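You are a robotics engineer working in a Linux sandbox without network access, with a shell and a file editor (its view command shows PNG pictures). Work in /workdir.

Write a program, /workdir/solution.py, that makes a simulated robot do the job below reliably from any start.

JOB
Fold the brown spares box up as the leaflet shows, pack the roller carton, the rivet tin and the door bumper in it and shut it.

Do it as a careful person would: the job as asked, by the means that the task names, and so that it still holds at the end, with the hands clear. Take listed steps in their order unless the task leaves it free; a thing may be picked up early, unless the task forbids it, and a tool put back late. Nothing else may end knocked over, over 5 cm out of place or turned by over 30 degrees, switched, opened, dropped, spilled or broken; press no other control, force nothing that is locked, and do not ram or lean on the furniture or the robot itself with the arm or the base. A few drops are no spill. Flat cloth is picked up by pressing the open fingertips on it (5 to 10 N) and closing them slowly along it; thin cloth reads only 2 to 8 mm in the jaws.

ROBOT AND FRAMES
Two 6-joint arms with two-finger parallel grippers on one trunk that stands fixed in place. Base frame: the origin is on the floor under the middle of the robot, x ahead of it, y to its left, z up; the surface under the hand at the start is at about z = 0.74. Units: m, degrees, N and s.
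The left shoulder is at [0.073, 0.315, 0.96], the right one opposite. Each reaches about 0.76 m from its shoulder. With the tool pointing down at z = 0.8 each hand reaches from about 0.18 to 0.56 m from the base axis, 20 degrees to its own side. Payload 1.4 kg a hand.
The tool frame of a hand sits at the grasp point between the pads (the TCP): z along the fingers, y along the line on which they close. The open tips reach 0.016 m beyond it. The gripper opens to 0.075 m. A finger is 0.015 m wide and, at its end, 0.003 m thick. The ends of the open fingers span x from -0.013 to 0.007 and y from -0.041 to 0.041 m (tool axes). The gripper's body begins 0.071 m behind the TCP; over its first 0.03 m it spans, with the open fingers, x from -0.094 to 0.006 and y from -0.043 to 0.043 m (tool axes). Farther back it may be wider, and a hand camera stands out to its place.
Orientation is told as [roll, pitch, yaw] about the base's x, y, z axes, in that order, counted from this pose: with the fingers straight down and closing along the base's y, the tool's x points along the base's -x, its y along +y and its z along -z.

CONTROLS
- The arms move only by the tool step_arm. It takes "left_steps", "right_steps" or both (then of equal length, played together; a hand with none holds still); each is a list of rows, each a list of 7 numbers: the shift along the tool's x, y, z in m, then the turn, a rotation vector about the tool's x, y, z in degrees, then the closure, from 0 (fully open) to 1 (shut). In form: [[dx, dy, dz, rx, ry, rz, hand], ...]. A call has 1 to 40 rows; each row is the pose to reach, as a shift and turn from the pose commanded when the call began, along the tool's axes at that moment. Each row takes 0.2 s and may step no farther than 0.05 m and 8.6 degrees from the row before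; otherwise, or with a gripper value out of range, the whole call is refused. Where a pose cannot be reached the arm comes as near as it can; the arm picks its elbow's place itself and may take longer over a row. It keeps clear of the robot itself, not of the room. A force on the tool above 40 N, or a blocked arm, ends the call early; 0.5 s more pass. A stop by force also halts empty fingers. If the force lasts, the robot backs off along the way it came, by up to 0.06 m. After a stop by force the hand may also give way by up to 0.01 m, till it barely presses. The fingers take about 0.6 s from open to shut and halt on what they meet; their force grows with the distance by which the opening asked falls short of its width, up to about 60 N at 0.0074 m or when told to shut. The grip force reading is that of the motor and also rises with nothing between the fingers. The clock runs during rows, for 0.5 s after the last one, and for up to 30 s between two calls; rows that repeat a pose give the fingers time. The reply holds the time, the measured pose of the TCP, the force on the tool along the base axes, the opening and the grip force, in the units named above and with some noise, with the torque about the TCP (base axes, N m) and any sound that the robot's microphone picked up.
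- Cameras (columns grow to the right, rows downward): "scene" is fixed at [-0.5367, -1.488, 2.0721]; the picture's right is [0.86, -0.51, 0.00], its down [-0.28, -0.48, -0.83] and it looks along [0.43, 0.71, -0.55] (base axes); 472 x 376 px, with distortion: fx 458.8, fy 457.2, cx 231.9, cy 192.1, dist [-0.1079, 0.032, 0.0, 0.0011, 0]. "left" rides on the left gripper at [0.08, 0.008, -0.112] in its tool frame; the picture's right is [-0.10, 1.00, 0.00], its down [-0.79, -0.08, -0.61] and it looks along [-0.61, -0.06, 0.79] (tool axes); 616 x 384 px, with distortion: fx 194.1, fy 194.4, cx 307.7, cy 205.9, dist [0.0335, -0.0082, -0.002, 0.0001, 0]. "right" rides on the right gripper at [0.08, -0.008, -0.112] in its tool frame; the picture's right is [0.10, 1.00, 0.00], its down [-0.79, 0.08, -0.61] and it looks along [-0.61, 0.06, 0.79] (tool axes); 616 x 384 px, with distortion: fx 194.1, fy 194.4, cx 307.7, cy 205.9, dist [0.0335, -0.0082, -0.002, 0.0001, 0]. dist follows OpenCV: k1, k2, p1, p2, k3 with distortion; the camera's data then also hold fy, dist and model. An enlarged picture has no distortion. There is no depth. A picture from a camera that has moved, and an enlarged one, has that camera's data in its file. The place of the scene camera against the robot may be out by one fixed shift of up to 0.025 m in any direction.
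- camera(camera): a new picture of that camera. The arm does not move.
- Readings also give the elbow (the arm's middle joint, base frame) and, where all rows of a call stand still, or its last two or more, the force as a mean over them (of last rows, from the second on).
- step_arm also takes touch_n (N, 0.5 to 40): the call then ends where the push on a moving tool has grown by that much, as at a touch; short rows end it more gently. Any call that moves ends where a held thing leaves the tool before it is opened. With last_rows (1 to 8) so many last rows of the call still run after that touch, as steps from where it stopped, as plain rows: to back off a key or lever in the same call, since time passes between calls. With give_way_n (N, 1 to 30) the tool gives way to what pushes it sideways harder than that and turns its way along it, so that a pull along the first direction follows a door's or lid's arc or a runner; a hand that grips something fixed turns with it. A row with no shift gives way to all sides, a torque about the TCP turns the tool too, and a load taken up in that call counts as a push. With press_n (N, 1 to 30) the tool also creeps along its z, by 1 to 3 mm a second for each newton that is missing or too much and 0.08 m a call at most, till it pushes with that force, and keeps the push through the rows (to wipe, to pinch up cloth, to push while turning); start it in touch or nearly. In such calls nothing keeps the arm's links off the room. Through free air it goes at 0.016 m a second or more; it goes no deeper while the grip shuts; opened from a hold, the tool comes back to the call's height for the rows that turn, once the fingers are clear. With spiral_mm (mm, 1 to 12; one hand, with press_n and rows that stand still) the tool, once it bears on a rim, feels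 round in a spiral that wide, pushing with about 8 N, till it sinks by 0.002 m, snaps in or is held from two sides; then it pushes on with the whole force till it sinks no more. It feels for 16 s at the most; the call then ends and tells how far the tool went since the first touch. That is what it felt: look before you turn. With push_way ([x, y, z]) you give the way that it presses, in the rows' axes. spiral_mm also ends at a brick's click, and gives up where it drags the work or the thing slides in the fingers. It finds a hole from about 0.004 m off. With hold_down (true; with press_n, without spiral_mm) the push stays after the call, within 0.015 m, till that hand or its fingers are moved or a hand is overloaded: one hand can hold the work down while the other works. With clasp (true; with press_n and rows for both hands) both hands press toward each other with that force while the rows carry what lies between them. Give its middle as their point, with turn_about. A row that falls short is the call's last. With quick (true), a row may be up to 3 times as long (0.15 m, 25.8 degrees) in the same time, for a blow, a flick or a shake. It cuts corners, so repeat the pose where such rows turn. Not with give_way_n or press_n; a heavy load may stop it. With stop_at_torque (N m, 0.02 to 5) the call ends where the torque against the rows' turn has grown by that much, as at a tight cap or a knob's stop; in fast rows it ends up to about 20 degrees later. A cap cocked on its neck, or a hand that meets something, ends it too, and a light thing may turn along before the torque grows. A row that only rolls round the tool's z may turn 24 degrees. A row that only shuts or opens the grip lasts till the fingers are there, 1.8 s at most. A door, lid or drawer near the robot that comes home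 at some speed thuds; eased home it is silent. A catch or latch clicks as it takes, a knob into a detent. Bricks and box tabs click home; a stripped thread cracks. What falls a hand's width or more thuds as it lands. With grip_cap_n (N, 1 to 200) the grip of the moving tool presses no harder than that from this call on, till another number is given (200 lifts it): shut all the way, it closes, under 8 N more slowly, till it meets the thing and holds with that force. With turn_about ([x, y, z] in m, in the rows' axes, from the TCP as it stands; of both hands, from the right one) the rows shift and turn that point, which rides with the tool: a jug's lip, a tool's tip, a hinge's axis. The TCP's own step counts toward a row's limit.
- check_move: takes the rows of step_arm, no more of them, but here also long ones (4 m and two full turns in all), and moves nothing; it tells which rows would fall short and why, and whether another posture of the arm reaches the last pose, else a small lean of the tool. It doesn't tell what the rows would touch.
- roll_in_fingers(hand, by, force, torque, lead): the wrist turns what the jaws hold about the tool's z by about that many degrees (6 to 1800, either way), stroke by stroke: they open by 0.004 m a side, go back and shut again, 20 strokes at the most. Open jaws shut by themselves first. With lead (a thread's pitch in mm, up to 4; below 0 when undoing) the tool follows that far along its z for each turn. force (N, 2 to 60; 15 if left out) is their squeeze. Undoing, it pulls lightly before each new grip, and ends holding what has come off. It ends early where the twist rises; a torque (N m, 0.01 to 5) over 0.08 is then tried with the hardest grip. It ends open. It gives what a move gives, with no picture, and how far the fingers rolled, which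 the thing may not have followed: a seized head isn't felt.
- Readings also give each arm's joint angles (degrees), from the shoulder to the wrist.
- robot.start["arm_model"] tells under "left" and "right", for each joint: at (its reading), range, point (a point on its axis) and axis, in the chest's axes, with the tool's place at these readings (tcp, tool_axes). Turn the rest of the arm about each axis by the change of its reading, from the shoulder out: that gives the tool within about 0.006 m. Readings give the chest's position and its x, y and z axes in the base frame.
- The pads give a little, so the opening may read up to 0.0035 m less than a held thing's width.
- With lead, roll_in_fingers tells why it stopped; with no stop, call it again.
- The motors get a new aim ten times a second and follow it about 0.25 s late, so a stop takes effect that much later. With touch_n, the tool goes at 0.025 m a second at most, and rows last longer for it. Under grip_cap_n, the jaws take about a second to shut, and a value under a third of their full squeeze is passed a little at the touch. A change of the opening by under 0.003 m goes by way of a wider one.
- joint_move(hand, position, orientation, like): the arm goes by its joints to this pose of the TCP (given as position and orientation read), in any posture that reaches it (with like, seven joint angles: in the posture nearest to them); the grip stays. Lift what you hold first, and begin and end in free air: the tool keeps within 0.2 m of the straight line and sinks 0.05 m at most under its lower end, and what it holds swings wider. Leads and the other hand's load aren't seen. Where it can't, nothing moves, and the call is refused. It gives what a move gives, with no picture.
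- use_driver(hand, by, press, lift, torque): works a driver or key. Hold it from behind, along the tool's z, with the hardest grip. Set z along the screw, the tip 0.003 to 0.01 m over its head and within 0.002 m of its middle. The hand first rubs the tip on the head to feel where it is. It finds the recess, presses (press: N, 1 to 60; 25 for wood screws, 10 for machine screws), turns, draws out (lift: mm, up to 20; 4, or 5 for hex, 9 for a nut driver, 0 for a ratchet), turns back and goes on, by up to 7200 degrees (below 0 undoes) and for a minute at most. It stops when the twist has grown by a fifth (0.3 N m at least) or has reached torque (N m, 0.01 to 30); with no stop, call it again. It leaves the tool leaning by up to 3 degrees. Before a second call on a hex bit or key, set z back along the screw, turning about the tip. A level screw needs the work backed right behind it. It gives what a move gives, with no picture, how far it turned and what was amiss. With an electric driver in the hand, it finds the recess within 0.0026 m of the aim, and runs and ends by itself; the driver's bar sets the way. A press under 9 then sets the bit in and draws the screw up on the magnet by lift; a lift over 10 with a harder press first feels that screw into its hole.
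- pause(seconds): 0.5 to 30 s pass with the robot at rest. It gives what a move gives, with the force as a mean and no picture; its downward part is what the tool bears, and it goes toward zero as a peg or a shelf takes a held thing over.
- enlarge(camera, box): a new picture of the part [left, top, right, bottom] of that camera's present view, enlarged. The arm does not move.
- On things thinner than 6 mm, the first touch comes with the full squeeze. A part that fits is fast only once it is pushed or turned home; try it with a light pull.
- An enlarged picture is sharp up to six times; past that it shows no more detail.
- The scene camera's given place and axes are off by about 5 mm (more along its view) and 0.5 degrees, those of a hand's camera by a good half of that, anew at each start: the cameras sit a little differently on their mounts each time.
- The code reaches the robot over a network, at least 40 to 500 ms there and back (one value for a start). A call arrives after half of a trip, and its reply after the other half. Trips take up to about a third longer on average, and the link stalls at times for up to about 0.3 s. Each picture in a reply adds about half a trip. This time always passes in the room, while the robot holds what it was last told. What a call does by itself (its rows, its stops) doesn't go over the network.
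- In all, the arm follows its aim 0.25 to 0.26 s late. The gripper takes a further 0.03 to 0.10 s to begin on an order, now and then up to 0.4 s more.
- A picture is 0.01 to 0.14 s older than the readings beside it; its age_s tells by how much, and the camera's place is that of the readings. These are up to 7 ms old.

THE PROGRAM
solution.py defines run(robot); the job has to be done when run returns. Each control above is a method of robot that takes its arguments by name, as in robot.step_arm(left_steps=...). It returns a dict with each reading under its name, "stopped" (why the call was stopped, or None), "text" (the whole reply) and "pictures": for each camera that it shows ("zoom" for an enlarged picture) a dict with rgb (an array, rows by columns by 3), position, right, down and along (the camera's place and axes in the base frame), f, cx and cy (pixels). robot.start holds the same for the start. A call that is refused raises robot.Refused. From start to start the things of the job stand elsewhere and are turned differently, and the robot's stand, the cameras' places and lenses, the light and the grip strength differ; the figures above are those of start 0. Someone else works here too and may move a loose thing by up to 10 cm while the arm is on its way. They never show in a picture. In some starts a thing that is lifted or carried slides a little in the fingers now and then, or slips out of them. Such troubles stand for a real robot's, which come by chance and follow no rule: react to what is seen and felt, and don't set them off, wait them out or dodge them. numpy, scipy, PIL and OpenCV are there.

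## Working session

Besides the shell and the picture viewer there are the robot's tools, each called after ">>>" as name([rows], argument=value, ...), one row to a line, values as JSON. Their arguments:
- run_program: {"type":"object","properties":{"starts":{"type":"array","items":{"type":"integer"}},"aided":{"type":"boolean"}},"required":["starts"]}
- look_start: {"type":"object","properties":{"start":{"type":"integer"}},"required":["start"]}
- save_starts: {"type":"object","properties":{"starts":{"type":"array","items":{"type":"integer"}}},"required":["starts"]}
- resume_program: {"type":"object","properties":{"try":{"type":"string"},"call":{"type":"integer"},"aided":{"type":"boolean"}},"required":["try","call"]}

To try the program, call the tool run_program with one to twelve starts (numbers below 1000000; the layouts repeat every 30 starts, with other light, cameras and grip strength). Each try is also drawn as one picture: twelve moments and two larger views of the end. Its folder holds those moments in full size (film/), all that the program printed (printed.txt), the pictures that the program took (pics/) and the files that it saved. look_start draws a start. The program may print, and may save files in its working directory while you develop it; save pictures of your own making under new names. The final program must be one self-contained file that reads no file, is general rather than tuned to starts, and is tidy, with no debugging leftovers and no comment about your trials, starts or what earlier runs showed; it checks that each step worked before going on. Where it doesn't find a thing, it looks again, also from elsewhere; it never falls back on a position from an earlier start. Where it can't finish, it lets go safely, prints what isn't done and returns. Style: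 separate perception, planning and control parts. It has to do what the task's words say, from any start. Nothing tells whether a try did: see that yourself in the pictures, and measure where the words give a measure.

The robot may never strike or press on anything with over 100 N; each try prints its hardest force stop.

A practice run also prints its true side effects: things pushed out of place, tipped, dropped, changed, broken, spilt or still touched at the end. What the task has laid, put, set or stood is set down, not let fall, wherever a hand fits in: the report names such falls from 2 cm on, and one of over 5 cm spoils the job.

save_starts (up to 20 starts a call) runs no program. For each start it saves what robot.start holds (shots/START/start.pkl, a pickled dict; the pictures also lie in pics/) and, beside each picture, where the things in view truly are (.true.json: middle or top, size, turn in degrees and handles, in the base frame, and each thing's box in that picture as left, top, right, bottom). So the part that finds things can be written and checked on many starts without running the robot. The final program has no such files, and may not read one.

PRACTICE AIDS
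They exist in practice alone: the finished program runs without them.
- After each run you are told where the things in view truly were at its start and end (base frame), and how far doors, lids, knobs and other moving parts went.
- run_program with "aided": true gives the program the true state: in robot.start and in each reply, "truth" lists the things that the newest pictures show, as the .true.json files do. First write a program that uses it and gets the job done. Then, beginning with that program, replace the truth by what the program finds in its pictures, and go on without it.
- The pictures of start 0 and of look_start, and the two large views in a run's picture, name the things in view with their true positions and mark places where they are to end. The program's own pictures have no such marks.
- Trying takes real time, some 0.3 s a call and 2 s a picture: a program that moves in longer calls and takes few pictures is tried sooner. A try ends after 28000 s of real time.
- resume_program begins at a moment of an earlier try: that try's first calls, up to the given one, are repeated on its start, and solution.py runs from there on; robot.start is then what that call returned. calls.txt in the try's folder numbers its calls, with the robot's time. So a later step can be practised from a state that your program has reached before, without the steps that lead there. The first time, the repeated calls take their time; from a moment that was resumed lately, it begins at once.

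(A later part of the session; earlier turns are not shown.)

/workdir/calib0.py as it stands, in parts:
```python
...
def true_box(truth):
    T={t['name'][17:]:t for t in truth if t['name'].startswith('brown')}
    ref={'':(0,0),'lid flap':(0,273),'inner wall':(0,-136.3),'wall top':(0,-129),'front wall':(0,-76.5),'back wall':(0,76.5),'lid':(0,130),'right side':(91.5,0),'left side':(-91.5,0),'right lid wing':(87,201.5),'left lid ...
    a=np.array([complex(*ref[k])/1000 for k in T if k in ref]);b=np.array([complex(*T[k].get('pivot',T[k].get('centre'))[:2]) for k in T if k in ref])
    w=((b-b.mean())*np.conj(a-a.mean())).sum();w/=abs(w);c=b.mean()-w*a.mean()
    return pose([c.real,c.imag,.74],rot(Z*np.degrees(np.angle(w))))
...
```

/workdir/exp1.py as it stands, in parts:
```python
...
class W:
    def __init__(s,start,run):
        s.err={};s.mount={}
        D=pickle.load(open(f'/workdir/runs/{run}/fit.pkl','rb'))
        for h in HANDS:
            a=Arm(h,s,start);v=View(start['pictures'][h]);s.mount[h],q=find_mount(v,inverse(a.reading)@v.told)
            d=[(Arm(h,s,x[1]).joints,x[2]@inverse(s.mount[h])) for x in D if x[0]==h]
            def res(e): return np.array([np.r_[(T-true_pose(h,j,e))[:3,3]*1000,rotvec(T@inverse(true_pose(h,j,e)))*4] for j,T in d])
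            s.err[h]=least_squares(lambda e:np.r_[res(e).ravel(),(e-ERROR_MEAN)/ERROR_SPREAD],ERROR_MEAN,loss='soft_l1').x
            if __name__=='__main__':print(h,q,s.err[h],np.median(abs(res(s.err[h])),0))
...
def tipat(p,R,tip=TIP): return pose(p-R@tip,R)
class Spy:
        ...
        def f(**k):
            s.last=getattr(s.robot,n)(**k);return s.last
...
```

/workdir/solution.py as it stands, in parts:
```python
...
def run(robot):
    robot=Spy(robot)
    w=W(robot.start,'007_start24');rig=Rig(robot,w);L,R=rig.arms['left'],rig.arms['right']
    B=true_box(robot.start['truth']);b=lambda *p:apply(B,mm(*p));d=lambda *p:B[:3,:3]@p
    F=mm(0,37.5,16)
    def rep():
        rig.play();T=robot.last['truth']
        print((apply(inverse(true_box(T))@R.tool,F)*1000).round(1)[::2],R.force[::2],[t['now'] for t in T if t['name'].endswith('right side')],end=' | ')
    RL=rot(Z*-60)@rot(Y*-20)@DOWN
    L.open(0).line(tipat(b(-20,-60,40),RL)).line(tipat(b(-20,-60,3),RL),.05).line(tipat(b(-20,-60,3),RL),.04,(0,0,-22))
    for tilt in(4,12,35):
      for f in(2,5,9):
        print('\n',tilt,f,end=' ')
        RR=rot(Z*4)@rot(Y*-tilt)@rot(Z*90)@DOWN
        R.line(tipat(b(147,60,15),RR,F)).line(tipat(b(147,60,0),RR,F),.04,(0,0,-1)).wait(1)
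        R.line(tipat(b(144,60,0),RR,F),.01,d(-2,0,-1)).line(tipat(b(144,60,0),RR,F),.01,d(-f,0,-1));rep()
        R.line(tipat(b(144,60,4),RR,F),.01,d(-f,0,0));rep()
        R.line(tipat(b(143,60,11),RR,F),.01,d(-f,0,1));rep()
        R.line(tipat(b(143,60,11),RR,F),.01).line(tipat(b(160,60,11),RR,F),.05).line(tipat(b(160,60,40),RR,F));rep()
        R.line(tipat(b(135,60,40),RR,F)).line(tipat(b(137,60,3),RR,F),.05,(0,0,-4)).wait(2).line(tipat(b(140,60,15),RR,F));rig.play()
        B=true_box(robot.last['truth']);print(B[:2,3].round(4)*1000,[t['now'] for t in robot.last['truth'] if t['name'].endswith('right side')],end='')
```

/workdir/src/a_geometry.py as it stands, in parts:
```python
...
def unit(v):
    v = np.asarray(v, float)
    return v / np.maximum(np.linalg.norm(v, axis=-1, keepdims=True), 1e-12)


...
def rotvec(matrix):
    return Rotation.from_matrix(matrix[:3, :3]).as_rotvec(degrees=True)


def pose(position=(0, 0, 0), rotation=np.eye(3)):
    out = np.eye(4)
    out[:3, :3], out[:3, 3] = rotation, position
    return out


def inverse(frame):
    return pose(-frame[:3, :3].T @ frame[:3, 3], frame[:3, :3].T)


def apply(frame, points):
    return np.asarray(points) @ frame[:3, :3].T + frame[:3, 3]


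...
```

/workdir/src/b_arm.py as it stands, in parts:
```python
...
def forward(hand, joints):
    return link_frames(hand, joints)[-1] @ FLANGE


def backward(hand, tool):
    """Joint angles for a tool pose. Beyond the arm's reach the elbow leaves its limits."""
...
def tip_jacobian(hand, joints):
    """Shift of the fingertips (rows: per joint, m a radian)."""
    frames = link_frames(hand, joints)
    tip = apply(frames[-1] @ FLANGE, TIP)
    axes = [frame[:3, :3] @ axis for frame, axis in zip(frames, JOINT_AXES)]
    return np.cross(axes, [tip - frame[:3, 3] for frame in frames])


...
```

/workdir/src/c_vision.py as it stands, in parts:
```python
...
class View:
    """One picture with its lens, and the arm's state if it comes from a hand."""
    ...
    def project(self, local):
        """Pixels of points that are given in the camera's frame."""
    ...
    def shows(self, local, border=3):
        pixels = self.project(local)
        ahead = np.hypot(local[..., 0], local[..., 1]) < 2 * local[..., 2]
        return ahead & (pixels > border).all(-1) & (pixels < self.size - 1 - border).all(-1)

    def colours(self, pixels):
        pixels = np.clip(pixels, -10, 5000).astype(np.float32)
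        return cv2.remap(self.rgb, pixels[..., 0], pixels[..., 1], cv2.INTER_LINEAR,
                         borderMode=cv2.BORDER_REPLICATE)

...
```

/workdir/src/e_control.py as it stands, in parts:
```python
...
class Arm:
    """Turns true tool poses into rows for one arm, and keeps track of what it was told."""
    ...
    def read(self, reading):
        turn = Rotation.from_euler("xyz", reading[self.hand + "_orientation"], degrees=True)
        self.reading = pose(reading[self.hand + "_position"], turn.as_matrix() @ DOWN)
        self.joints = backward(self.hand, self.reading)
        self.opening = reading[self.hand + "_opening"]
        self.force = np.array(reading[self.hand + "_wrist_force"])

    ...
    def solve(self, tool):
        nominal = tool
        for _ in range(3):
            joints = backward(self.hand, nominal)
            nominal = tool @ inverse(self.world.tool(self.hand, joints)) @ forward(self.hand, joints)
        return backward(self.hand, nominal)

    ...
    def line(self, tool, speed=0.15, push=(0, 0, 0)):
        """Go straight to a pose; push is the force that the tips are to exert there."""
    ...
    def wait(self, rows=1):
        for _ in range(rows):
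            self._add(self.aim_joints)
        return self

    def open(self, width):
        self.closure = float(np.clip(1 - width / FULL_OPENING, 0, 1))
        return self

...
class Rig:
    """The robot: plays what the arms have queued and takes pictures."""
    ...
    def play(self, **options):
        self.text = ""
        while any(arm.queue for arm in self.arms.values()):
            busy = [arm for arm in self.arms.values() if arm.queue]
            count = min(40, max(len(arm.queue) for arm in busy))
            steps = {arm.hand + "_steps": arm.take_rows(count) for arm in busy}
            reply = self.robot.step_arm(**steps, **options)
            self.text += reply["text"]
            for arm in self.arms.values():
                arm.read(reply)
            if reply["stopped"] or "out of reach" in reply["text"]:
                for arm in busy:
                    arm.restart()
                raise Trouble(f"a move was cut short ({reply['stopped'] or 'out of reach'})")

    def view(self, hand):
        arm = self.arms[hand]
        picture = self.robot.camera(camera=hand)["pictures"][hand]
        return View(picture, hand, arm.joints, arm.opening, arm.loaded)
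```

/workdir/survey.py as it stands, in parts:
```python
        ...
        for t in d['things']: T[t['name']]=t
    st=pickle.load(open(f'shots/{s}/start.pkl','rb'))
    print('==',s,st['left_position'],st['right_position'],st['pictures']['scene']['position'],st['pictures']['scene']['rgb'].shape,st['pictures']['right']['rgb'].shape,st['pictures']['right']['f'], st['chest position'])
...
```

>>> run_program(starts=[24], aided=true)

```text
start 24: the program crashed; ended at 11 s after 1 calls; force stops 0; side effects: wp box is still touched; picture: runs/010_start24/film.png
truly, at the start (base frame, m): brown spares box middle [0.443, 0.001, 0.741], turned -176.0 degrees; roller carton middle [0.434, 0.289, 0.751], turned -118.0 degrees; brown spares box inside top [0.443, 0.0, 0.743], turned -176.0 degrees; rivet tin middle [0.554, 0.323, 0.75], turned -109.0 degrees; door bumper middle [0.408, -0.417, 0.75], turned 85.0 degrees; brown spares box right front ear middle [0.319, 0.096, 0.741], turned to -0.0 degrees (shut 90.0, open 0.0); brown spares box wall top middle [0.435, 0.134, 0.741], turned to -0.0 degrees (shut 90.0, open 0.0); brown spares box inner wall middle [0.433, 0.164, 0.741], turned to -0.0 degrees (shut 90.0, open 0.0); brown spares box front wall middle [0.437, 0.104, 0.741], turned to -0.0 degrees (shut 90.0, open 0.0); brown spares box right side middle [0.325, -0.006, 0.741], turned to 0.0 degrees (shut 90.0, open 0.0); brown spares box right back ear middle [0.332, -0.109, 0.741], turned to 0.0 degrees (shut 90.0, open 0.0); brown spares box right lid wing middle [0.35, -0.21, 0.741], turned to 0.0 degrees (shut 90.0, open 0.0); brown spares box back wall middle [0.45, -0.102, 0.741], turned to -0.0 degrees (shut 90.0, open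 0.0); brown spares box left front ear middle [0.554, 0.111, 0.741], turned to -0.0 degrees (shut 90.0, open 0.0); brown spares box lid middle [0.457, -0.2, 0.741], turned to 0.0 degrees (shut 90.0, open 0.0); brown spares box left side middle [0.561, 0.009, 0.741], turned to 0.0 degrees (shut 90.0, open 0.0)
truly, at the end (base frame, m): brown spares box middle [0.443, 0.001, 0.741], turned -176.0 degrees; roller carton middle [0.434, 0.289, 0.751], turned -118.0 degrees; brown spares box inside top [0.443, 0.0, 0.743], turned -176.0 degrees; door bumper middle [0.408, -0.417, 0.75], turned 85.0 degrees; brown spares box right back ear middle [0.332, -0.109, 0.742], turned to -0.0 degrees (shut 90.0, open 0.0); brown spares box front wall middle [0.437, 0.104, 0.741], turned to 0.0 degrees (shut 90.0, open 0.0); brown spares box right side middle [0.325, -0.006, 0.741], turned to 0.0 degrees (shut 90.0, open 0.0); brown spares box wall top middle [0.435, 0.134, 0.742], turned to -0.0 degrees (shut 90.0, open 0.0); brown spares box inner wall middle [0.433, 0.164, 0.742], turned to -0.0 degrees (shut 90.0, open 0.0); brown spares box left front ear middle [0.554, 0.111, 0.741], turned to 0.0 degrees (shut 90.0, open 0.0); brown spares box back wall middle [0.45, -0.102, 0.741], turned to -0.0 degrees (shut 90.0, open 0.0); brown spares box left side middle [0.561, 0.009, 0.741], turned to 0.0 degrees (shut 90.0, open 0.0); brown spares box right front ear middle [0.319, 0.096, 0.741], turned to 0.0 degrees (shut 90.0, open 0.0); brown spares box right lid wing middle [0.35, -0.21, 0.742], turned to -0.0 degrees (shut 90.0, open 0.0); brown spares box lid middle [0.456, -0.2, 0.742], turned to -0.0 degrees (shut 90.0, open 0.0); brown spares box left back ear middle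 [0.568, -0.093, 0.742], turned to -0.0 degrees (shut 90.0, open 0.0)
truly, parts that move: brown spares box right front ear turns from 90 (shut) to 0 (open) degrees: -0 at the start, -0 to -0 on the way, 0 at the end; brown spares box wall top turns from 90 (shut) to 0 (open) degrees: -0 at the start, -0 to -0 on the way, -0 at the end; brown spares box inner wall turns from 90 (shut) to 0 (open) degrees: -0 at the start, -0 to -0 on the way, -0 at the end; brown spares box front wall turns from 90 (shut) to 0 (open) degrees: -0 at the start, -0 to -0 on the way, 0 at the end; brown spares box right side turns from 90 (shut) to 0 (open) degrees: 0 at the start, 0 to 0 on the way, 0 at the end; brown spares box right back ear turns from 90 (shut) to 0 (open) degrees: 0 at the start, 0 to 0 on the way, -0 at the end; brown spares box right lid wing turns from 90 (shut) to 0 (open) degrees: 0 at the start, 0 to 0 on the way, -0 at the end; brown spares box back wall turns from 90 (shut) to 0 (open) degrees: -0 at the start, -0 to -0 on the way, -0 at the end

 4 2 Traceback (most recent call last):
  File "<frozen runpy>", line 203, in _run_module_as_main
  File "<frozen runpy>", line 88, in _run_code
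  File "solution.py", line 19, in run
    R.line(tipat(b(144,60,0),RR,F),.01,d(-2,0,-1)).line(tipat(b(144,60,0),RR,F),.01,d(-f,0,-1));rep()
                                                                                                ~~~^^
  File "solution.py", line 10, in rep
    rig.play();T=robot.last['truth']
    ~~~~~~~~^^
  File "/workdir/src/e_control.py", line 117, in play
    raise Trouble(f"a move was cut short ({reply['stopped'] or 'out of reach'})")
e_control.Trouble: a move was cut short (out of reach)
```

```bash
cd /workdir && cat runs/010_start24/calls.txt | cut -c1-400; python3 - <<'E'
s=open('src/e_control.py').read()
s=s.replace('''            if reply["stopped"] or "out of reach" in reply["text"]:''','''            short = [line for line in reply["text"].splitlines() if "out of reach" in line]
            if reply["stopped"] or short:''').replace("or 'out of reach'})","or short[0]})")
open('src/e_control.py','w').write(s)
s=open('solution.py').read()
s=s.replace('b(-20,-60','b(-30,-62').replace('rot(Z*-60)@rot(Y*-20)','rot(Z*-50)@rot(Y*-28)').replace("    for tilt in(","    rig.play()\n    for tilt in(").replace("rot(Z*90)@DOWN","rot(Z*90)@rot(Y*-2)@DOWN").replace(',60,',',66,')
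open('solution.py','w').write(s)
E
```

```text
1 10.7 s step_arm
```

>>> run_program(starts=[24], aided=true)

```text
start 24: the program crashed; ended at 62 s after 26 calls; force stops 1, the hardest at 40 N; side effects: none; picture: runs/011_start24/film.png
truly, at the start (base frame, m): brown spares box middle [0.443, 0.001, 0.741], turned -176.0 degrees; roller carton middle [0.434, 0.289, 0.751], turned -118.0 degrees; brown spares box inside top [0.443, 0.0, 0.743], turned -176.0 degrees; rivet tin middle [0.554, 0.323, 0.75], turned -109.0 degrees; door bumper middle [0.408, -0.417, 0.75], turned 85.0 degrees; brown spares box right front ear middle [0.319, 0.096, 0.741], turned to -0.0 degrees (shut 90.0, open 0.0); brown spares box wall top middle [0.435, 0.134, 0.741], turned to -0.0 degrees (shut 90.0, open 0.0); brown spares box inner wall middle [0.433, 0.164, 0.741], turned to -0.0 degrees (shut 90.0, open 0.0); brown spares box front wall middle [0.437, 0.104, 0.741], turned to -0.0 degrees (shut 90.0, open 0.0); brown spares box right side middle [0.325, -0.006, 0.741], turned to 0.0 degrees (shut 90.0, open 0.0); brown spares box right back ear middle [0.332, -0.109, 0.741], turned to 0.0 degrees (shut 90.0, open 0.0); brown spares box right lid wing middle [0.35, -0.21, 0.741], turned to 0.0 degrees (shut 90.0, open 0.0); brown spares box back wall middle [0.45, -0.102, 0.741], turned to -0.0 degrees (shut 90.0, open 0.0); brown spares box left front ear middle [0.554, 0.111, 0.741], turned to -0.0 degrees (shut 90.0, open 0.0); brown spares box lid middle [0.457, -0.2, 0.741], turned to 0.0 degrees (shut 90.0, open 0.0); brown spares box left side middle [0.561, 0.009, 0.741], turned to 0.0 degrees (shut 90.0, open 0.0)
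truly, at the end (base frame, m): brown spares box middle [0.453, -0.001, 0.741], turned -172.0 degrees; roller carton middle [0.434, 0.289, 0.751], turned -118.0 degrees; brown spares box inside top [0.453, -0.002, 0.743], turned -172.0 degrees; door bumper middle [0.408, -0.417, 0.75], turned 85.0 degrees; brown spares box right back ear middle [0.351, -0.119, 0.742], turned to 0.2 degrees (shut 90.0, open 0.0); brown spares box front wall middle [0.438, 0.102, 0.742], turned to 0.2 degrees (shut 90.0, open 0.0); brown spares box wall top middle [0.434, 0.131, 0.742], turned to -0.0 degrees (shut 90.0, open 0.0); brown spares box right side middle [0.336, -0.018, 0.742], turned to 1.2 degrees (shut 90.0, open 0.0); brown spares box inner wall middle [0.43, 0.16, 0.742], turned to -0.0 degrees (shut 90.0, open 0.0); brown spares box left front ear middle [0.555, 0.118, 0.742], turned to 0.2 degrees (shut 90.0, open 0.0); brown spares box left side middle [0.57, 0.016, 0.742], turned to 0.1 degrees (shut 90.0, open 0.0); brown spares box back wall middle [0.468, -0.103, 0.742], turned to 0.0 degrees (shut 90.0, open 0.0); brown spares box right lid wing middle [0.376, -0.218, 0.742], turned to 0.0 degrees (shut 90.0, open 0.0); brown spares box right front ear middle [0.322, 0.084, 0.742], turned to 0.1 degrees (shut 90.0, open 0.0); brown spares box lid middle [0.482, -0.2, 0.742], turned to -0.0 degrees (shut 90.0, open 0.0); brown spares box left back ear middle [0.585, -0.085, 0.742], turned to 0.0 degrees (shut 90.0, open 0.0)
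truly, parts that move: brown spares box right front ear turns from 90 (shut) to 0 (open) degrees: -0 at the start, -0 to 0.1 on the way, 0.1 at the end; brown spares box wall top turns from 90 (shut) to 0 (open) degrees: -0 at the start, -0 to -0 on the way, -0 at the end; brown spares box inner wall turns from 90 (shut) to 0 (open) degrees: -0 at the start, -0 to -0 on the way, -0 at the end; brown spares box front wall turns from 90 (shut) to 0 (open) degrees: -0 at the start, -0 to 0.2 on the way, 0.2 at the end; brown spares box right side turns from 90 (shut) to 0 (open) degrees: 0 at the start, 0 to 7.7 on the way, 1.2 at the end; brown spares box right back ear turns from 90 (shut) to 0 (open) degrees: 0 at the start, 0 to 0.2 on the way, 0.2 at the end; brown spares box right lid wing turns from 90 (shut) to 0 (open) degrees: 0 at the start, 0 to 0 on the way, 0 at the end; brown spares box back wall turns from 90 (shut) to 0 (open) degrees: -0 at the start, -0.2 to -0 on the way, 0 at the end

 4 2 [147.7   0.2] [-4.5  2.3] [0.0] | [142.2   1.7] [-2.7 -3.2] [0.1] | [131.9  13.8] [ 1.8 -1.9] [1.3] | [160.6  38.7] [-1.  -1.8] [1.3] | [443.3   1.4] [0.0]
 4 5 [141.4   0.3] [-11.8   4.6] [-0.0] | [141.3   1.7] [-3.8 -2.8] [0.6] | [141.2   8. ] [-7.1 -3.8] [7.2] | [163.9  38.8] [-1.4 -2.7] [0.4] | [444.1   1.4] [0.4]
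 4 9 [140.8   0.2] [-12.1   2.9] [0.2] | [140.9   1.6] [-5.4 -3.8] [0.9] | [140.5   8.5] [-5.9 -3.4] [7.7] | [171.5  38.7] [-0.6 -3.1] [0.3] | [451.7   0.2] [0.3]
 12 2 [147.1   0.5] [-5.6  5.6] [0.3] | [142.7   3. ] [ 0.1 -2.9] [0.3] | [129.6  15.5] [-1.3 -1.5] [0.3] | [158.8  38.4] [-1.  -4.1] [0.3] | [451.7   0.2] [0.2]
 12 5 [142.2   1.1] [-8.7  2.4] [0.0] | [141.9   2. ] [-4.9 -2.2] [0.4] | [109.   23.9] [ 2.3 -2.3] [1.2] | [160.   40.2] [-1.7 -3.6] [1.2] | Traceback (most recent call last):
  File "<frozen runpy>", line 203, in _run_module_as_main
  File "<frozen runpy>", line 88, in _run_code
  File "solution.py", line 24, in run
    R.line(tipat(b(135,66,40),RR,F)).line(tipat(b(137,66,3),RR,F),.05,(0,0,-4)).wait(2).line(tipat(b(140,66,15),RR,F));rig.play()
                                                                                                                       ~~~~~~~~^^
  File "/workdir/src/e_control.py", line 118, in play
    raise Trouble(f"a move was cut short ({reply['stopped'] or short[0]})")
e_control.Trouble: a move was cut short (stopped in row 7 (right hand): the force on the tool passed its limit at 40 N (the readings are from after the stop); the commanded pose is now the measured one)
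```

```bash
cd /workdir
cat > solution.py <<'E'
import sys
sys.path.insert(0,'/workdir')
from exp1 import *
def run(robot):
    robot=Spy(robot)
    w=W(robot.start,'007_start24');rig=Rig(robot,w);L,R=rig.arms['left'],rig.arms['right']
    B=true_box(robot.start['truth']);b=lambda *p:apply(B,mm(*p));d=lambda *p:B[:3,:3]@p
    F=mm(0,-3,16)
    def rep():
        rig.play();T=robot.last['truth'];a=[t['now'] for t in T if t['name'].endswith('right side')]
        print((apply(inverse(true_box(T))@R.tool,F)*1000).round()[::2],R.force[::2].round(),a,end=' | ');return a[0]
    RL=rot(Z*-50)@rot(Y*-28)@DOWN
    L.open(0).line(tipat(b(-30,-62,40),RL)).line(tipat(b(-30,-62,3),RL),.04).line(tipat(b(-30,-62,3),RL),.04,(0,0,-22));rig.play()
    for tilt,follow,op in((0,0,0),(0,0,30),(0,.5,0),(0,.5,30),(0,1,30)):
        print('\n',tilt,follow,op,end=' ')
        F=mm(0,op/2 if op else -3,16)
        RR=lambda a:rot(Z*4)@rot(Y*(follow*min(a,30)-tilt))@rot(Z*90)@rot(Y*-2)@DOWN
        R.open(op*MM).line(tipat(b(147,66,15),RR(0),F)).line(tipat(b(147,66,0),RR(0),F),.025,(0,0,-1)).wait(1)
        R.line(tipat(b(143,66,0),RR(0),F),.01,d(-2,0,-1)).line(tipat(b(143,66,0),RR(0),F),.01,d(-5,0,-1));rep()
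        for a in range(5,61,5):
            R.line(tipat(b(91.5+51.5*cos(a),66,51.5*sin(a)),RR(a),F),.012,d(-5*cos(a),0,-5*sin(a)))
            if a%10==0:
                got=rep()
                if got<a-12: break
        else: break
        R.line(tipat(b(140,66,50),RR(0),F),.05);rep()
        B=true_box(robot.last['truth'])
    else: return
    R0=RR(0)
    R.line(tipat(b(117,66,44),RR(60),F),.02).line(tipat(b(170,66,44),R0,F),.03);print('\nreleased');rep()
    R.wait(20);rep();rig.view('left')
    F=mm(0,-3,16)
    for x,z in((93,38),(75,32),(62,22),(55,12)):
        R.open(0).line(tipat(b(160,66,4),R0,F),.05).line(tipat(b(135,66,8),R0,F),.04).line(tipat(b(110,66,30),R0,F),.04).line(tipat(b(93,66,38),R0,F),.04).line(tipat(b(x,66,z),R0,F),.04).wait(2);print();rep()
        R.line(tipat(b(93,66,40),R0,F),.05).line(tipat(b(165,66,40),R0,F),.05);rep();R.wait(20);rep();rig.view('left')
    rig.view('right')
E
```

```text
(no output)
```

>>> run_program(starts=[24], aided=true)

```text
start 24: the program ran to its end; ended at 57 s after 23 calls; force stops 0; side effects: wp box is still touched; picture: runs/012_start24/film.png
truly, at the start (base frame, m): brown spares box middle [0.443, 0.001, 0.741], turned -176.0 degrees; roller carton middle [0.434, 0.289, 0.751], turned -118.0 degrees; brown spares box inside top [0.443, 0.0, 0.743], turned -176.0 degrees; rivet tin middle [0.554, 0.323, 0.75], turned -109.0 degrees; door bumper middle [0.408, -0.417, 0.75], turned 85.0 degrees; brown spares box right front ear middle [0.319, 0.096, 0.741], turned to -0.0 degrees (shut 90.0, open 0.0); brown spares box wall top middle [0.435, 0.134, 0.741], turned to -0.0 degrees (shut 90.0, open 0.0); brown spares box inner wall middle [0.433, 0.164, 0.741],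 turned to -0.0 degrees (shut 90.0, open 0.0); brown spares box front wall middle [0.437, 0.104, 0.741], turned to -0.0 degrees (shut 90.0, open 0.0); brown spares box right side middle [0.325, -0.006, 0.741], turned to 0.0 degrees (shut 90.0, open 0.0); brown spares box right back ear middle [0.332, -0.109, 0.741], turned to 0.0 degrees (shut 90.0, open 0.0); brown spares box right lid wing middle [0.35, -0.21, 0.741], turned to 0.0 degrees (shut 90.0, open 0.0); brown spares box back wall middle [0.45, -0.102, 0.741], turned to -0.0 degrees (shut 90.0, open 0.0); brown spares box left front ear middle [0.554, 0.111, 0.741], turned to -0.0 degrees (shut 90.0, open 0.0); brown spares box lid middle [0.457, -0.2, 0.741], turned to 0.0 degrees (shut 90.0, open 0.0); brown spares box left side middle [0.561, 0.009, 0.741], turned to 0.0 degrees (shut 90.0, open 0.0)
truly, at the end (base frame, m): brown spares box middle [0.445, 0.001, 0.741], turned -175.0 degrees; roller carton middle [0.434, 0.289, 0.751], turned -118.0 degrees; brown spares box inside top [0.446, -0.001, 0.743], turned -175.0 degrees; door bumper middle [0.408, -0.417, 0.75], turned 85.0 degrees; brown spares box front wall middle [0.437, 0.104, 0.742], turned to 0.7 degrees (shut 90.0, open 0.0); brown spares box wall top middle [0.435, 0.133, 0.742], turned to -0.0 degrees (shut 90.0, open 0.0); brown spares box right back ear middle [0.336, -0.111, 0.742], turned to 0.0 degrees (shut 90.0, open 0.0); brown spares box right side middle [0.328, -0.009, 0.742], turned to 0.0 degrees (shut 90.0, open 0.0); brown spares box inner wall middle [0.432, 0.163, 0.742], turned to -0.0 degrees (shut 90.0, open 0.0); brown spares box left front ear middle [0.555, 0.112, 0.742], turned to 0.7 degrees (shut 90.0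, open 0.0); brown spares box left side middle [0.563, 0.01, 0.742], turned to 0.0 degrees (shut 90.0, open 0.0); brown spares box back wall middle [0.454, -0.102, 0.742], turned to 0.0 degrees (shut 90.0, open 0.0); brown spares box right front ear middle [0.319, 0.093, 0.742], turned to 0.1 degrees (shut 90.0, open 0.0); brown spares box right lid wing middle [0.355, -0.212, 0.742], turned to -0.0 degrees (shut 90.0, open 0.0); brown spares box lid middle [0.462, -0.2, 0.742], turned to -0.0 degrees (shut 90.0, open 0.0); brown spares box left back ear middle [0.571, -0.092, 0.742], turned to 0.0 degrees (shut 90.0, open 0.0)
truly, parts that move: brown spares box right front ear turns from 90 (shut) to 0 (open) degrees: -0 at the start, -0 to 0.1 on the way, 0.1 at the end; brown spares box wall top turns from 90 (shut) to 0 (open) degrees: -0 at the start, -0 to -0 on the way, -0 at the end; brown spares box inner wall turns from 90 (shut) to 0 (open) degrees: -0 at the start, -0 to -0 on the way, -0 at the end; brown spares box front wall turns from 90 (shut) to 0 (open) degrees: -0 at the start, -0 to 0.7 on the way, 0.7 at the end; brown spares box right side turns from 90 (shut) to 0 (open) degrees: 0 at the start, 0 to 8.7 on the way, 0 at the end; brown spares box right back ear turns from 90 (shut) to 0 (open) degrees: 0 at the start, 0 to 0 on the way, 0 at the end; brown spares box right lid wing turns from 90 (shut) to 0 (open) degrees: 0 at the start, 0 to 0 on the way, -0 at the end; brown spares box back wall turns from 90 (shut) to 0 (open) degrees: -0 at the start, -0.7 to -0 on the way, 0 at the end

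 0 0 0 [141.   1.] [-8.  3.] [-0.0] | [140.   4.] [-4. -4.] [3.2] | [140.  10.] [-4. -4.] [8.7] | [117.  26.] [-0. -2.] [0.0] | [141.  49.] [-0. -2.] [0.0] | 
 0 0 30 [112.   5.] [-5.  2.] [0.0] | [107.  13.] [ 2. -3.] [0.0] | [109.  18.] [-1. -3.] [0.0] | [140.  48.] [ 2. -3.] [0.0] | 
 0 0.5 0 [141.   1.] [-5.  2.] [-0.0] | [141.   5.] [-8.  0.] [4.0] | [140.  10.] [-9. -1.] [8.5] | [105.  21.] [-2. -1.] [0.0] | [143.  50.] [ 5. -1.] [0.0] | 
 0 0.5 30 [109.   7.] [-0.  1.] [0.0] | [106.  11.] [-7.  0.] [0.0] | [105.  15.] [-3.  2.] [0.0] | [136.  49.] [ 4. -1.] [0.0] | 
 0 1 30 [111.   4.] [-5.  2.] [0.0] | [105.   8.] [-3. -0.] [0.0] | [105.  10.] [-9.  2.] [0.0] | [141.  49.] [ 6. -2.] [0.0] |
```

```bash
cd /workdir && cat > solution.py <<'E'
import sys
sys.path.insert(0,'/workdir')
from exp1 import *
def run(robot):
    robot=Spy(robot)
    w=W(robot.start,'007_start24');rig=Rig(robot,w);L,R=rig.arms['left'],rig.arms['right']
    B=true_box(robot.start['truth']);b=lambda *p:apply(B,mm(*p));d=lambda *p:B[:3,:3]@p
    F=mm(0,-3,16)
    def rep():
        rig.play();T=robot.last['truth'];a=[t['now'] for t in T if t['name'].endswith('right side')]
        e=(backward(R.hand,R.told)-R.joints-R.lead*JOINT_FRICTION);J=tip_jacobian(R.hand,R.joints)/JOINT_STIFFNESS[:,None];f=B[:3,:3].T@np.linalg.lstsq(J,e)[0]
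        print((apply(inverse(true_box(T))@R.tool,F)*1000).round()[::2],f[::2].round(1),a,end=' | ');return a[0]
    RL=rot(Z*-50)@rot(Y*-28)@DOWN
    R.line(tipat([.3,-.25,.9],DOWN))
    L.line(tipat(b(0,30,40),RL)).line(tipat(b(0,30,3),RL),.03).line(tipat(b(0,30,3),RL),.04,(0,0,-5)).line(tipat(b(70,30,3),RL),.04,(0,0,-5));rig.play()
    print(apply(inverse(B)@L.tool,TIP)*1000,(inverse(B)@true_box(robot.last['truth']))[:3,3]*1000,rotvec(inverse(B)@true_box(robot.last['truth'])),L.force)
    L.line(L.tool).line(pose([0,0,.03])@L.tool);rig.play()
    B=true_box(robot.last['truth'])
    L.open(0).line(tipat(b(-10,-62,30),RL)).line(tipat(b(-10,-62,3),RL),.03).line(tipat(b(-10,-62,3),RL),.04,(0,0,-20));rig.play()
    R0=rot(Z*4)@rot(Y*-10)@rot(Z*90)@rot(Y*-12)@DOWN
    R.open(0).line(tipat(b(155,66,30),R0,F)).line(tipat(b(155,66,-15),R0,F),.04).line(tipat(b(143,66,-15),R0,F),.02,d(-4,0,0));rep()
    for a in range(10,81,10):
        R.line(tipat(b(91.5+51.5*cos(a),66,51.5*sin(a)-15),R0,F),.02,d(-5*cos(a),0,0));rep()
    R.line(tipat(b(170,66,25),R0,F),.03);print('\nreleased');rep()
    R.wait(20);rep();rig.view('left')
    for x,z in((93,38),(75,32),(60,22),(45,15)):
        R.open(0).line(tipat(b(160,66,4),R0,F),.05).line(tipat(b(135,66,8),R0,F),.04).line(tipat(b(110,66,30),R0,F),.04).line(tipat(b(93,66,38),R0,F),.04).line(tipat(b(x,66,z),R0,F),.04).wait(2);print();rep()
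        R.line(tipat(b(93,66,40),R0,F),.05).line(tipat(b(165,66,40),R0,F),.05);rep();R.wait(20);rep();rig.view('left')
    rig.view('right')
E
```

```text
(no output)
```

>>> run_program(starts=[24], aided=true)

```text
start 24: the program crashed; ended at 20 s after 4 calls; force stops 0; side effects: wp box is still touched; picture: runs/013_start24/film.png
truly, at the start (base frame, m): brown spares box middle [0.443, 0.001, 0.741], turned -176.0 degrees; roller carton middle [0.434, 0.289, 0.751], turned -118.0 degrees; brown spares box inside top [0.443, 0.0, 0.743], turned -176.0 degrees; rivet tin middle [0.554, 0.323, 0.75], turned -109.0 degrees; door bumper middle [0.408, -0.417, 0.75], turned 85.0 degrees; brown spares box right front ear middle [0.319, 0.096, 0.741], turned to -0.0 degrees (shut 90.0, open 0.0); brown spares box wall top middle [0.435, 0.134, 0.741], turned to -0.0 degrees (shut 90.0, open 0.0); brown spares box inner wall middle [0.433, 0.164, 0.741], turned to -0.0 degrees (shut 90.0, open 0.0); brown spares box front wall middle [0.437, 0.104, 0.741], turned to -0.0 degrees (shut 90.0, open 0.0); brown spares box right side middle [0.325, -0.006, 0.741], turned to 0.0 degrees (shut 90.0, open 0.0); brown spares box right back ear middle [0.332, -0.109, 0.741], turned to 0.0 degrees (shut 90.0, open 0.0); brown spares box right lid wing middle [0.35, -0.21, 0.741], turned to 0.0 degrees (shut 90.0, open 0.0); brown spares box back wall middle [0.45, -0.102, 0.741], turned to -0.0 degrees (shut 90.0, open 0.0); brown spares box left front ear middle [0.554, 0.111, 0.741], turned to -0.0 degrees (shut 90.0, open 0.0); brown spares box lid middle [0.457, -0.2, 0.741], turned to 0.0 degrees (shut 90.0, open 0.0); brown spares box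 left side middle [0.561, 0.009, 0.741], turned to 0.0 degrees (shut 90.0, open 0.0)
truly, at the end (base frame, m): brown spares box middle [0.397, -0.005, 0.741], turned -175.0 degrees; roller carton middle [0.434, 0.289, 0.751], turned -118.0 degrees; brown spares box inside top [0.397, -0.006, 0.743], turned -175.0 degrees; rivet tin middle [0.554, 0.323, 0.75], turned -109.0 degrees; door bumper middle [0.408, -0.417, 0.75], turned 85.0 degrees; brown spares box front wall middle [0.388, 0.098, 0.741], turned to 0.0 degrees (shut 90.0, open 0.0); brown spares box wall top middle [0.386, 0.128, 0.742], turned to 0.0 degrees (shut 90.0, open 0.0); brown spares box right back ear middle [0.287, -0.116, 0.742], turned to 0.1 degrees (shut 90.0, open 0.0); brown spares box inner wall middle [0.384, 0.157, 0.742], turned to 0.0 degrees (shut 90.0, open 0.0); brown spares box right side middle [0.279, -0.014, 0.742], turned to 0.1 degrees (shut 90.0, open 0.0); brown spares box left front ear middle [0.506, 0.107, 0.742], turned to 0.0 degrees (shut 90.0, open 0.0); brown spares box right front ear middle [0.271, 0.088, 0.742], turned to 0.0 degrees (shut 90.0, open 0.0); brown spares box left side middle [0.514, 0.005, 0.742], turned to 0.1 degrees (shut 90.0, open 0.0); brown spares box right lid wing middle [0.306, -0.217, 0.742], turned to 0.0 degrees (shut 90.0, open 0.0); brown spares box back wall middle [0.405, -0.108, 0.741], turned to -0.0 degrees (shut 90.0, open 0.0); brown spares box left back ear middle [0.523, -0.097, 0.742], turned to 0.1 degrees (shut 90.0, open 0.0)
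truly, parts that move: brown spares box right front ear turns from 90 (shut) to 0 (open) degrees: -0 at the start, -0 to -0 on the way, 0 at the end; brown spares box wall top turns from 90 (shut) to 0 (open) degrees: -0 at the start, -0 to -0 on the way, 0 at the end; brown spares box inner wall turns from 90 (shut) to 0 (open) degrees: -0 at the start, -0 to -0 on the way, 0 at the end; brown spares box front wall turns from 90 (shut) to 0 (open) degrees: -0 at the start, -0 to -0 on the way, 0 at the end; brown spares box right side turns from 90 (shut) to 0 (open) degrees: 0 at the start, 0 to 0.1 on the way, 0.1 at the end; brown spares box right back ear turns from 90 (shut) to 0 (open) degrees: 0 at the start, 0 to 0.1 on the way, 0.1 at the end; brown spares box right lid wing turns from 90 (shut) to 0 (open) degrees: 0 at the start, 0 to 0 on the way, 0 at the end; brown spares box back wall turns from 90 (shut) to 0 (open) degrees: -0 at the start, -0 to -0 on the way, -0 at the end
[57.4  31.47  5.46] [45.79  2.73  0.  ] [0.   0.   0.78] [ 6.9 -2.7  2.2]
Traceback (most recent call last):
  File "solution.py", line 21, in run
    R.open(0).line(tipat(b(155,66,30),R0,F)).line(tipat(b(155,66,-15),R0,F),.04).line(tipat(b(143,66,-15),R0,F),.02,d(-4,0,0));rep()
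                                                                                                                               ~~~^^
  File "solution.py", line 10, in rep
    rig.play();T=robot.last['truth'];a=[t['now'] for t in T if t['name'].endswith('right side')]
    ~~~~~~~~^^
  File "/workdir/src/e_control.py", line 118, in play
    raise Trouble(f"a move was cut short ({reply['stopped'] or short[0]})")
e_control.Trouble: a move was cut short (right hand out of reach, approached as far as the arm can: row 14 (row 14: the arm would meet the robot's body; short by 0.005 m and 2.0 degrees))
```

```bash
cd /workdir && cat > /tmp/t.py <<'E'
import sys;sys.path.insert(0,'/workdir')
from exp1 import *
def ray(s,px,c='scene'):
    v=View(pickle.load(open(f'shots/{s}/start.pkl','rb'))['pictures'][c]);K=np.array([[v.focal[0],0,v.centre[0]],[0,v.focal[1],v.centre[1]],[0,0,1]])
    u=cv2.undistortPoints(np.array([[px]],float),K,v.dist)[0,0];return v.told[:3,3],unit(v.told[:3,:3]@[*u,1])
def tri(*o):
    A=0;b=0
    for s,px in o:
        p,d=ray(s,px);M=np.eye(3)-np.outer(d,d);A=A+M;b=b+M@p
    return np.linalg.solve(A,b).round(3).tolist()
print(tri((2,(190,261)),(1,(269,295)),(8,(207,326)),(9,(162,321))),tri((2,(191,274)),(1,(269,308)),(8,(207,340)),(9,(164,341))),tri((2,(93,291)),(1,(205,347))))
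# top views of all starts from the scene camera
ims=[]
for s in range(30):
    r=pickle.load(open(f'shots/{s}/start.pkl','rb'))
    xs=np.arange(.8,.1,-.004);ys=np.arange(.6,-.8,-.004);Yg,Xg=np.meshgrid(ys,xs);P=np.stack([Xg,Yg,0*Xg+.74],-1)
    best=None
    for c in('left','right'):
        v=View(r['pictures'][c]);l=apply(inverse(v.told),P);im=v.colours(v.project(l))*v.shows(l)[...,None]
        sc=(im.mean(2)>85)*(2-np.linalg.norm(l,axis=2))+.01*v.shows(l)*(2-np.linalg.norm(l,axis=2))
        if best is None: best,out=sc,im
        else: out=np.where((sc>best)[...,None],im,out)
    out=out.astype('u1').copy();cv2.putText(out,str(s),(3,14),0,.5,(255,0,0),2)
    for x in(.2,.3,.5,.6):out[int((.8-x)/.004),::6]=(255,255,0)
    ims.append(out)
cv2.imwrite('/tmp/m.png',np.vstack([np.hstack(ims[i:i+5]) for i in range(0,30,5)])[...,::-1])
E
python3 /tmp/t.py; sed -i 's/R0=rot(Z\*4)@rot(Y\*-10)/R0=rot(Z*4)@rot(Y*0)/; s/b(70,30,3)/b(62,30,3)/; s/b(170,66,25)/b(155,66,25)/; s/b(160,66,4)/b(153,66,4)/; s/b(165,66,40)/b(155,66,40)/' solution.py
```

```text
[0.162, -0.435, 0.861] [0.157, -0.444, 0.822] [-0.065, -0.43, 0.837]
```

View /tmp/m.png

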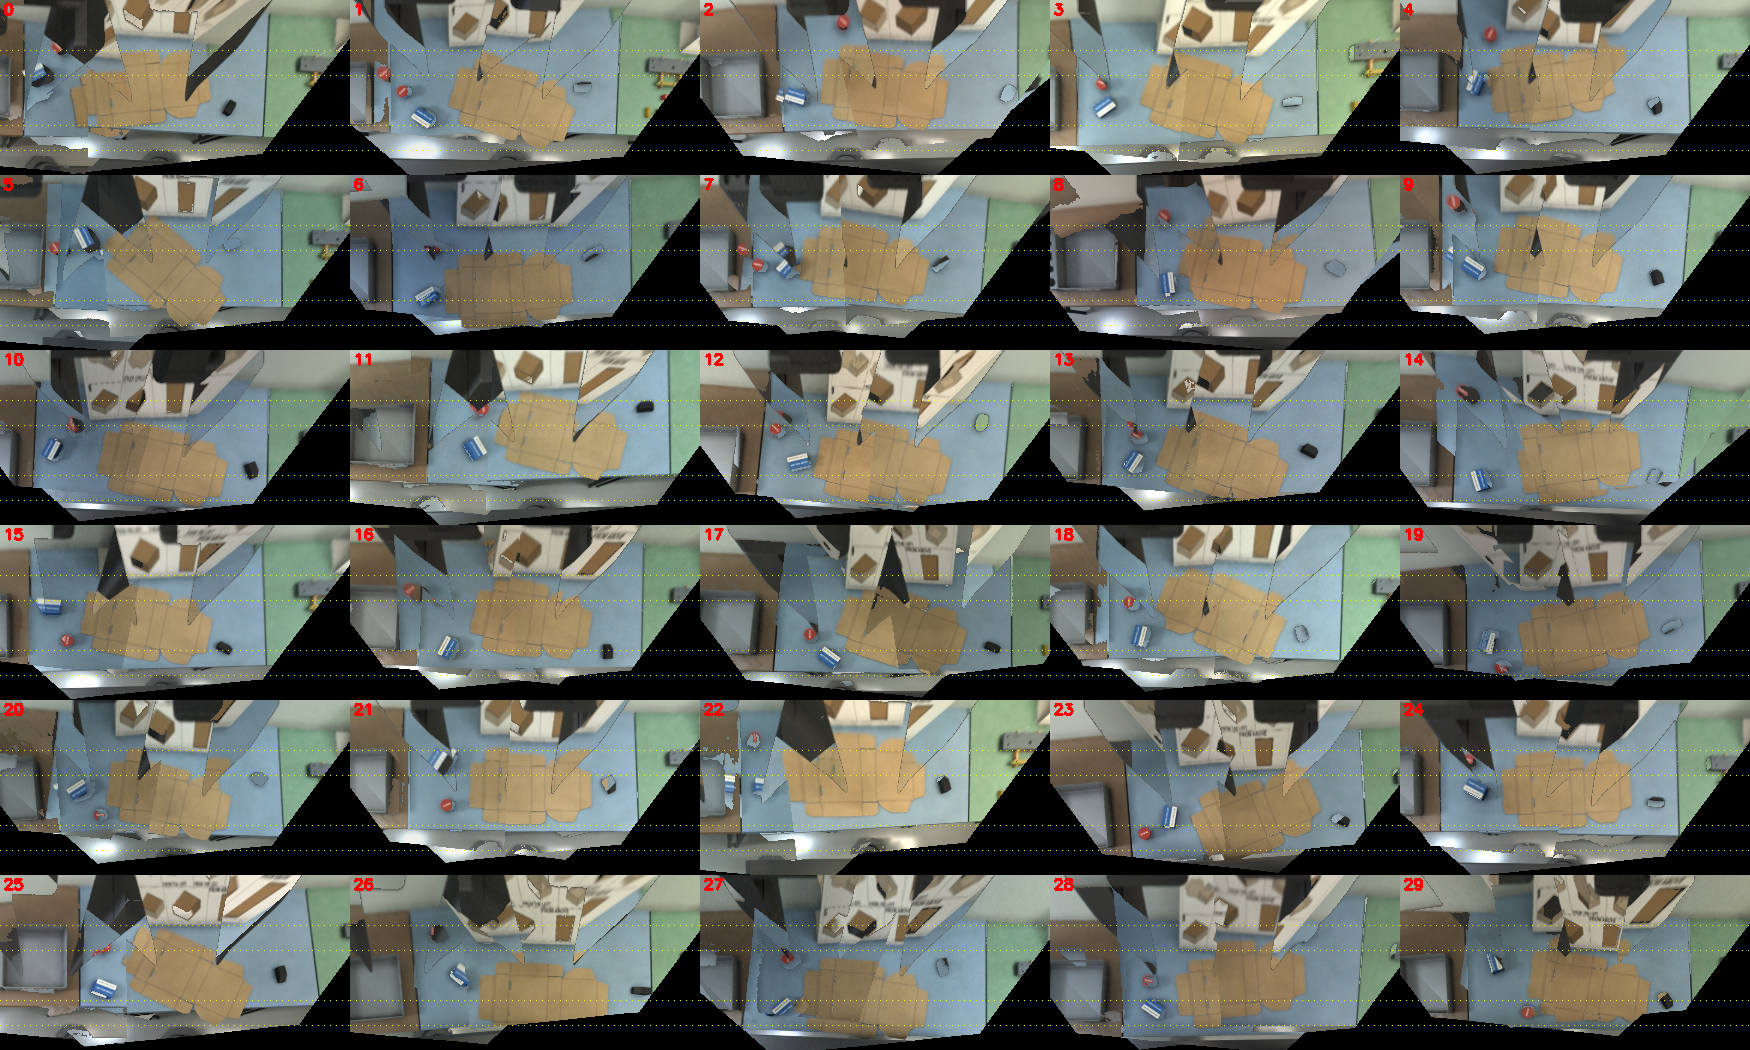

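>>> run_program(starts=[24], aided=true)

```text
start 24: the program ran to its end; ended at 94 s after 32 calls; force stops 0; side effects: wp box is still touched; picture: runs/014_start24/film.png
truly, at the start (base frame, m): brown spares box middle [0.443, 0.001, 0.741], turned -176.0 degrees; roller carton middle [0.434, 0.289, 0.751], turned -118.0 degrees; brown spares box inside top [0.443, 0.0, 0.743], turned -176.0 degrees; rivet tin middle [0.554, 0.323, 0.75], turned -109.0 degrees; door bumper middle [0.408, -0.417, 0.75], turned 85.0 degrees; brown spares box right front ear middle [0.319, 0.096, 0.741], turned to -0.0 degrees (shut 90.0, open 0.0); brown spares box wall top middle [0.435, 0.134, 0.741], turned to -0.0 degrees (shut 90.0, open 0.0); brown spares box inner wall middle [0.433, 0.164, 0.741], turned to -0.0 degrees (shut 90.0, open 0.0); brown spares box front wall middle [0.437, 0.104, 0.741], turned to -0.0 degrees (shut 90.0, open 0.0); brown spares box right side middle [0.325, -0.006, 0.741], turned to 0.0 degrees (shut 90.0, open 0.0); brown spares box right back ear middle [0.332, -0.109, 0.741], turned to 0.0 degrees (shut 90.0, open 0.0); brown spares box right lid wing middle [0.35, -0.21, 0.741], turned to 0.0 degrees (shut 90.0, open 0.0); brown spares box back wall middle [0.45, -0.102, 0.741], turned to -0.0 degrees (shut 90.0, open 0.0); brown spares box left front ear middle [0.554, 0.111, 0.741], turned to -0.0 degrees (shut 90.0, open 0.0); brown spares box lid middle [0.457, -0.2, 0.741], turned to 0.0 degrees (shut 90.0, open 0.0); brown spares box left side middle [0.561, 0.009, 0.741], turned to 0.0 degrees (shut 90.0, open 0.0)
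truly, at the end (base frame, m): brown spares box middle [0.406, -0.004, 0.741], turned -174.0 degrees; roller carton middle [0.434, 0.289, 0.751], turned -118.0 degrees; brown spares box inside top [0.406, -0.006, 0.743], turned -174.0 degrees; rivet tin middle [0.554, 0.323, 0.75], turned -109.0 degrees; door bumper middle [0.408, -0.417, 0.75], turned 85.0 degrees; brown spares box front wall middle [0.395, 0.099, 0.742], turned to 0.7 degrees (shut 90.0, open 0.0); brown spares box wall top middle [0.392, 0.129, 0.742], turned to 0.0 degrees (shut 90.0, open 0.0); brown spares box right back ear middle [0.299, -0.118, 0.742], turned to -0.0 degrees (shut 90.0, open 0.0); brown spares box inner wall middle [0.389, 0.158, 0.743], turned to -0.0 degrees (shut 90.0, open 0.0); brown spares box right side middle [0.288, -0.016, 0.742], turned to 0.0 degrees (shut 90.0, open 0.0); brown spares box left front ear middle [0.513, 0.11, 0.742], turned to 1.0 degrees (shut 90.0, open 0.0); brown spares box right front ear middle [0.278, 0.086, 0.742], turned to 1.2 degrees (shut 90.0, open 0.0); brown spares box left side middle [0.523, 0.008, 0.742], turned to 0.0 degrees (shut 90.0, open 0.0); brown spares box right lid wing middle [0.32, -0.218, 0.742], turned to 0.1 degrees (shut 90.0, open 0.0); brown spares box back wall middle [0.417, -0.107, 0.741], turned to -0.0 degrees (shut 90.0, open 0.0); brown spares box left back ear middle [0.534, -0.094, 0.742], turned to 0.0 degrees (shut 90.0, open 0.0)
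truly, parts that move: brown spares box right front ear turns from 90 (shut) to 0 (open) degrees: -0 at the start, -0 to 1.3 on the way, 1.2 at the end; brown spares box wall top turns from 90 (shut) to 0 (open) degrees: -0 at the start, -0 to -0 on the way, 0 at the end; brown spares box inner wall turns from 90 (shut) to 0 (open) degrees: -0 at the start, -0 to -0 on the way, -0 at the end; brown spares box front wall turns from 90 (shut) to 0 (open) degrees: -0 at the start, -0 to 1.2 on the way, 0.7 at the end; brown spares box right side turns from 90 (shut) to 0 (open) degrees: 0 at the start, 0 to 10.6 on the way, 0 at the end; brown spares box right back ear turns from 90 (shut) to 0 (open) degrees: 0 at the start, 0 to 0.1 on the way, -0 at the end; brown spares box right lid wing turns from 90 (shut) to 0 (open) degrees: 0 at the start, 0 to 0.1 on the way, 0.1 at the end; brown spares box back wall turns from 90 (shut) to 0 (open) degrees: -0 at the start, -1.2 to -0 on the way, -0 at the end
[51.4  31.18  5.76] [40.52  1.98  0.  ] [0.  0.  0.9] [ 7.8 -3.5  1.7]
[144. -14.] [-3.9 -1.1] [-0.0] | [143.  -7.] [-4.5  1.7] [6.1] | [142.  -0.] [-4.   3.3] [10.6] | [129.  10.] [-2.1  3.2] [-0.0] | [107.  25.] [-0.1  0.5] [0.0] | [106.  30.] [-0.   0.3] [0.0] | [103.  35.] [ 0.1 -0.3] [0.0] | [102.  34.] [0.2 1.5] [0.0] | [99. 36.] [0.4 1.4] [0.0] | 
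released
[160.  26.] [-0.1 -1. ] [0.0] | [161.  26.] [-0.1 -0.6] [0.0] | 
[98. 36.] [0.2 1.5] [0.0] | [159.  41.] [-0.3 -0.9] [0.0] | [160.  41.] [-0.3 -0.9] [0.0] | 
[81. 29.] [0.2 1.6] [0.0] | [159.  41.] [-0.  -0.9] [0.0] | [160.  41.] [-0.1 -0.7] [0.0] | 
[64. 20.] [0.4 1.3] [0.0] | [160.  41.] [-0.3 -1. ] [0.0] | [160.  41.] [-0.2 -0.8] [0.0] | 
[50. 14.] [0.2 0.7] [0.0] | [161.  40.] [-0.1  0.1] [0.0] | [161.  40.] [-0.2 -0.4] [0.0] |
```

```bash
cd /workdir
python3 - <<'E'
s=open('solution.py').read()
s=s.replace("d(-4,0,0));rep()","d(-8,0,0));rep()").replace("d(-5*cos(a),0,0)","d(-8*cos(a),0,0)").replace("range(10,81,10)","[5,10,15,20,25,30,40,50,60,70,80]").replace("(0,0,-20)","(-3,0,-24)")
open('solution.py','w').write(s)
E
```

```text
(no output)
```

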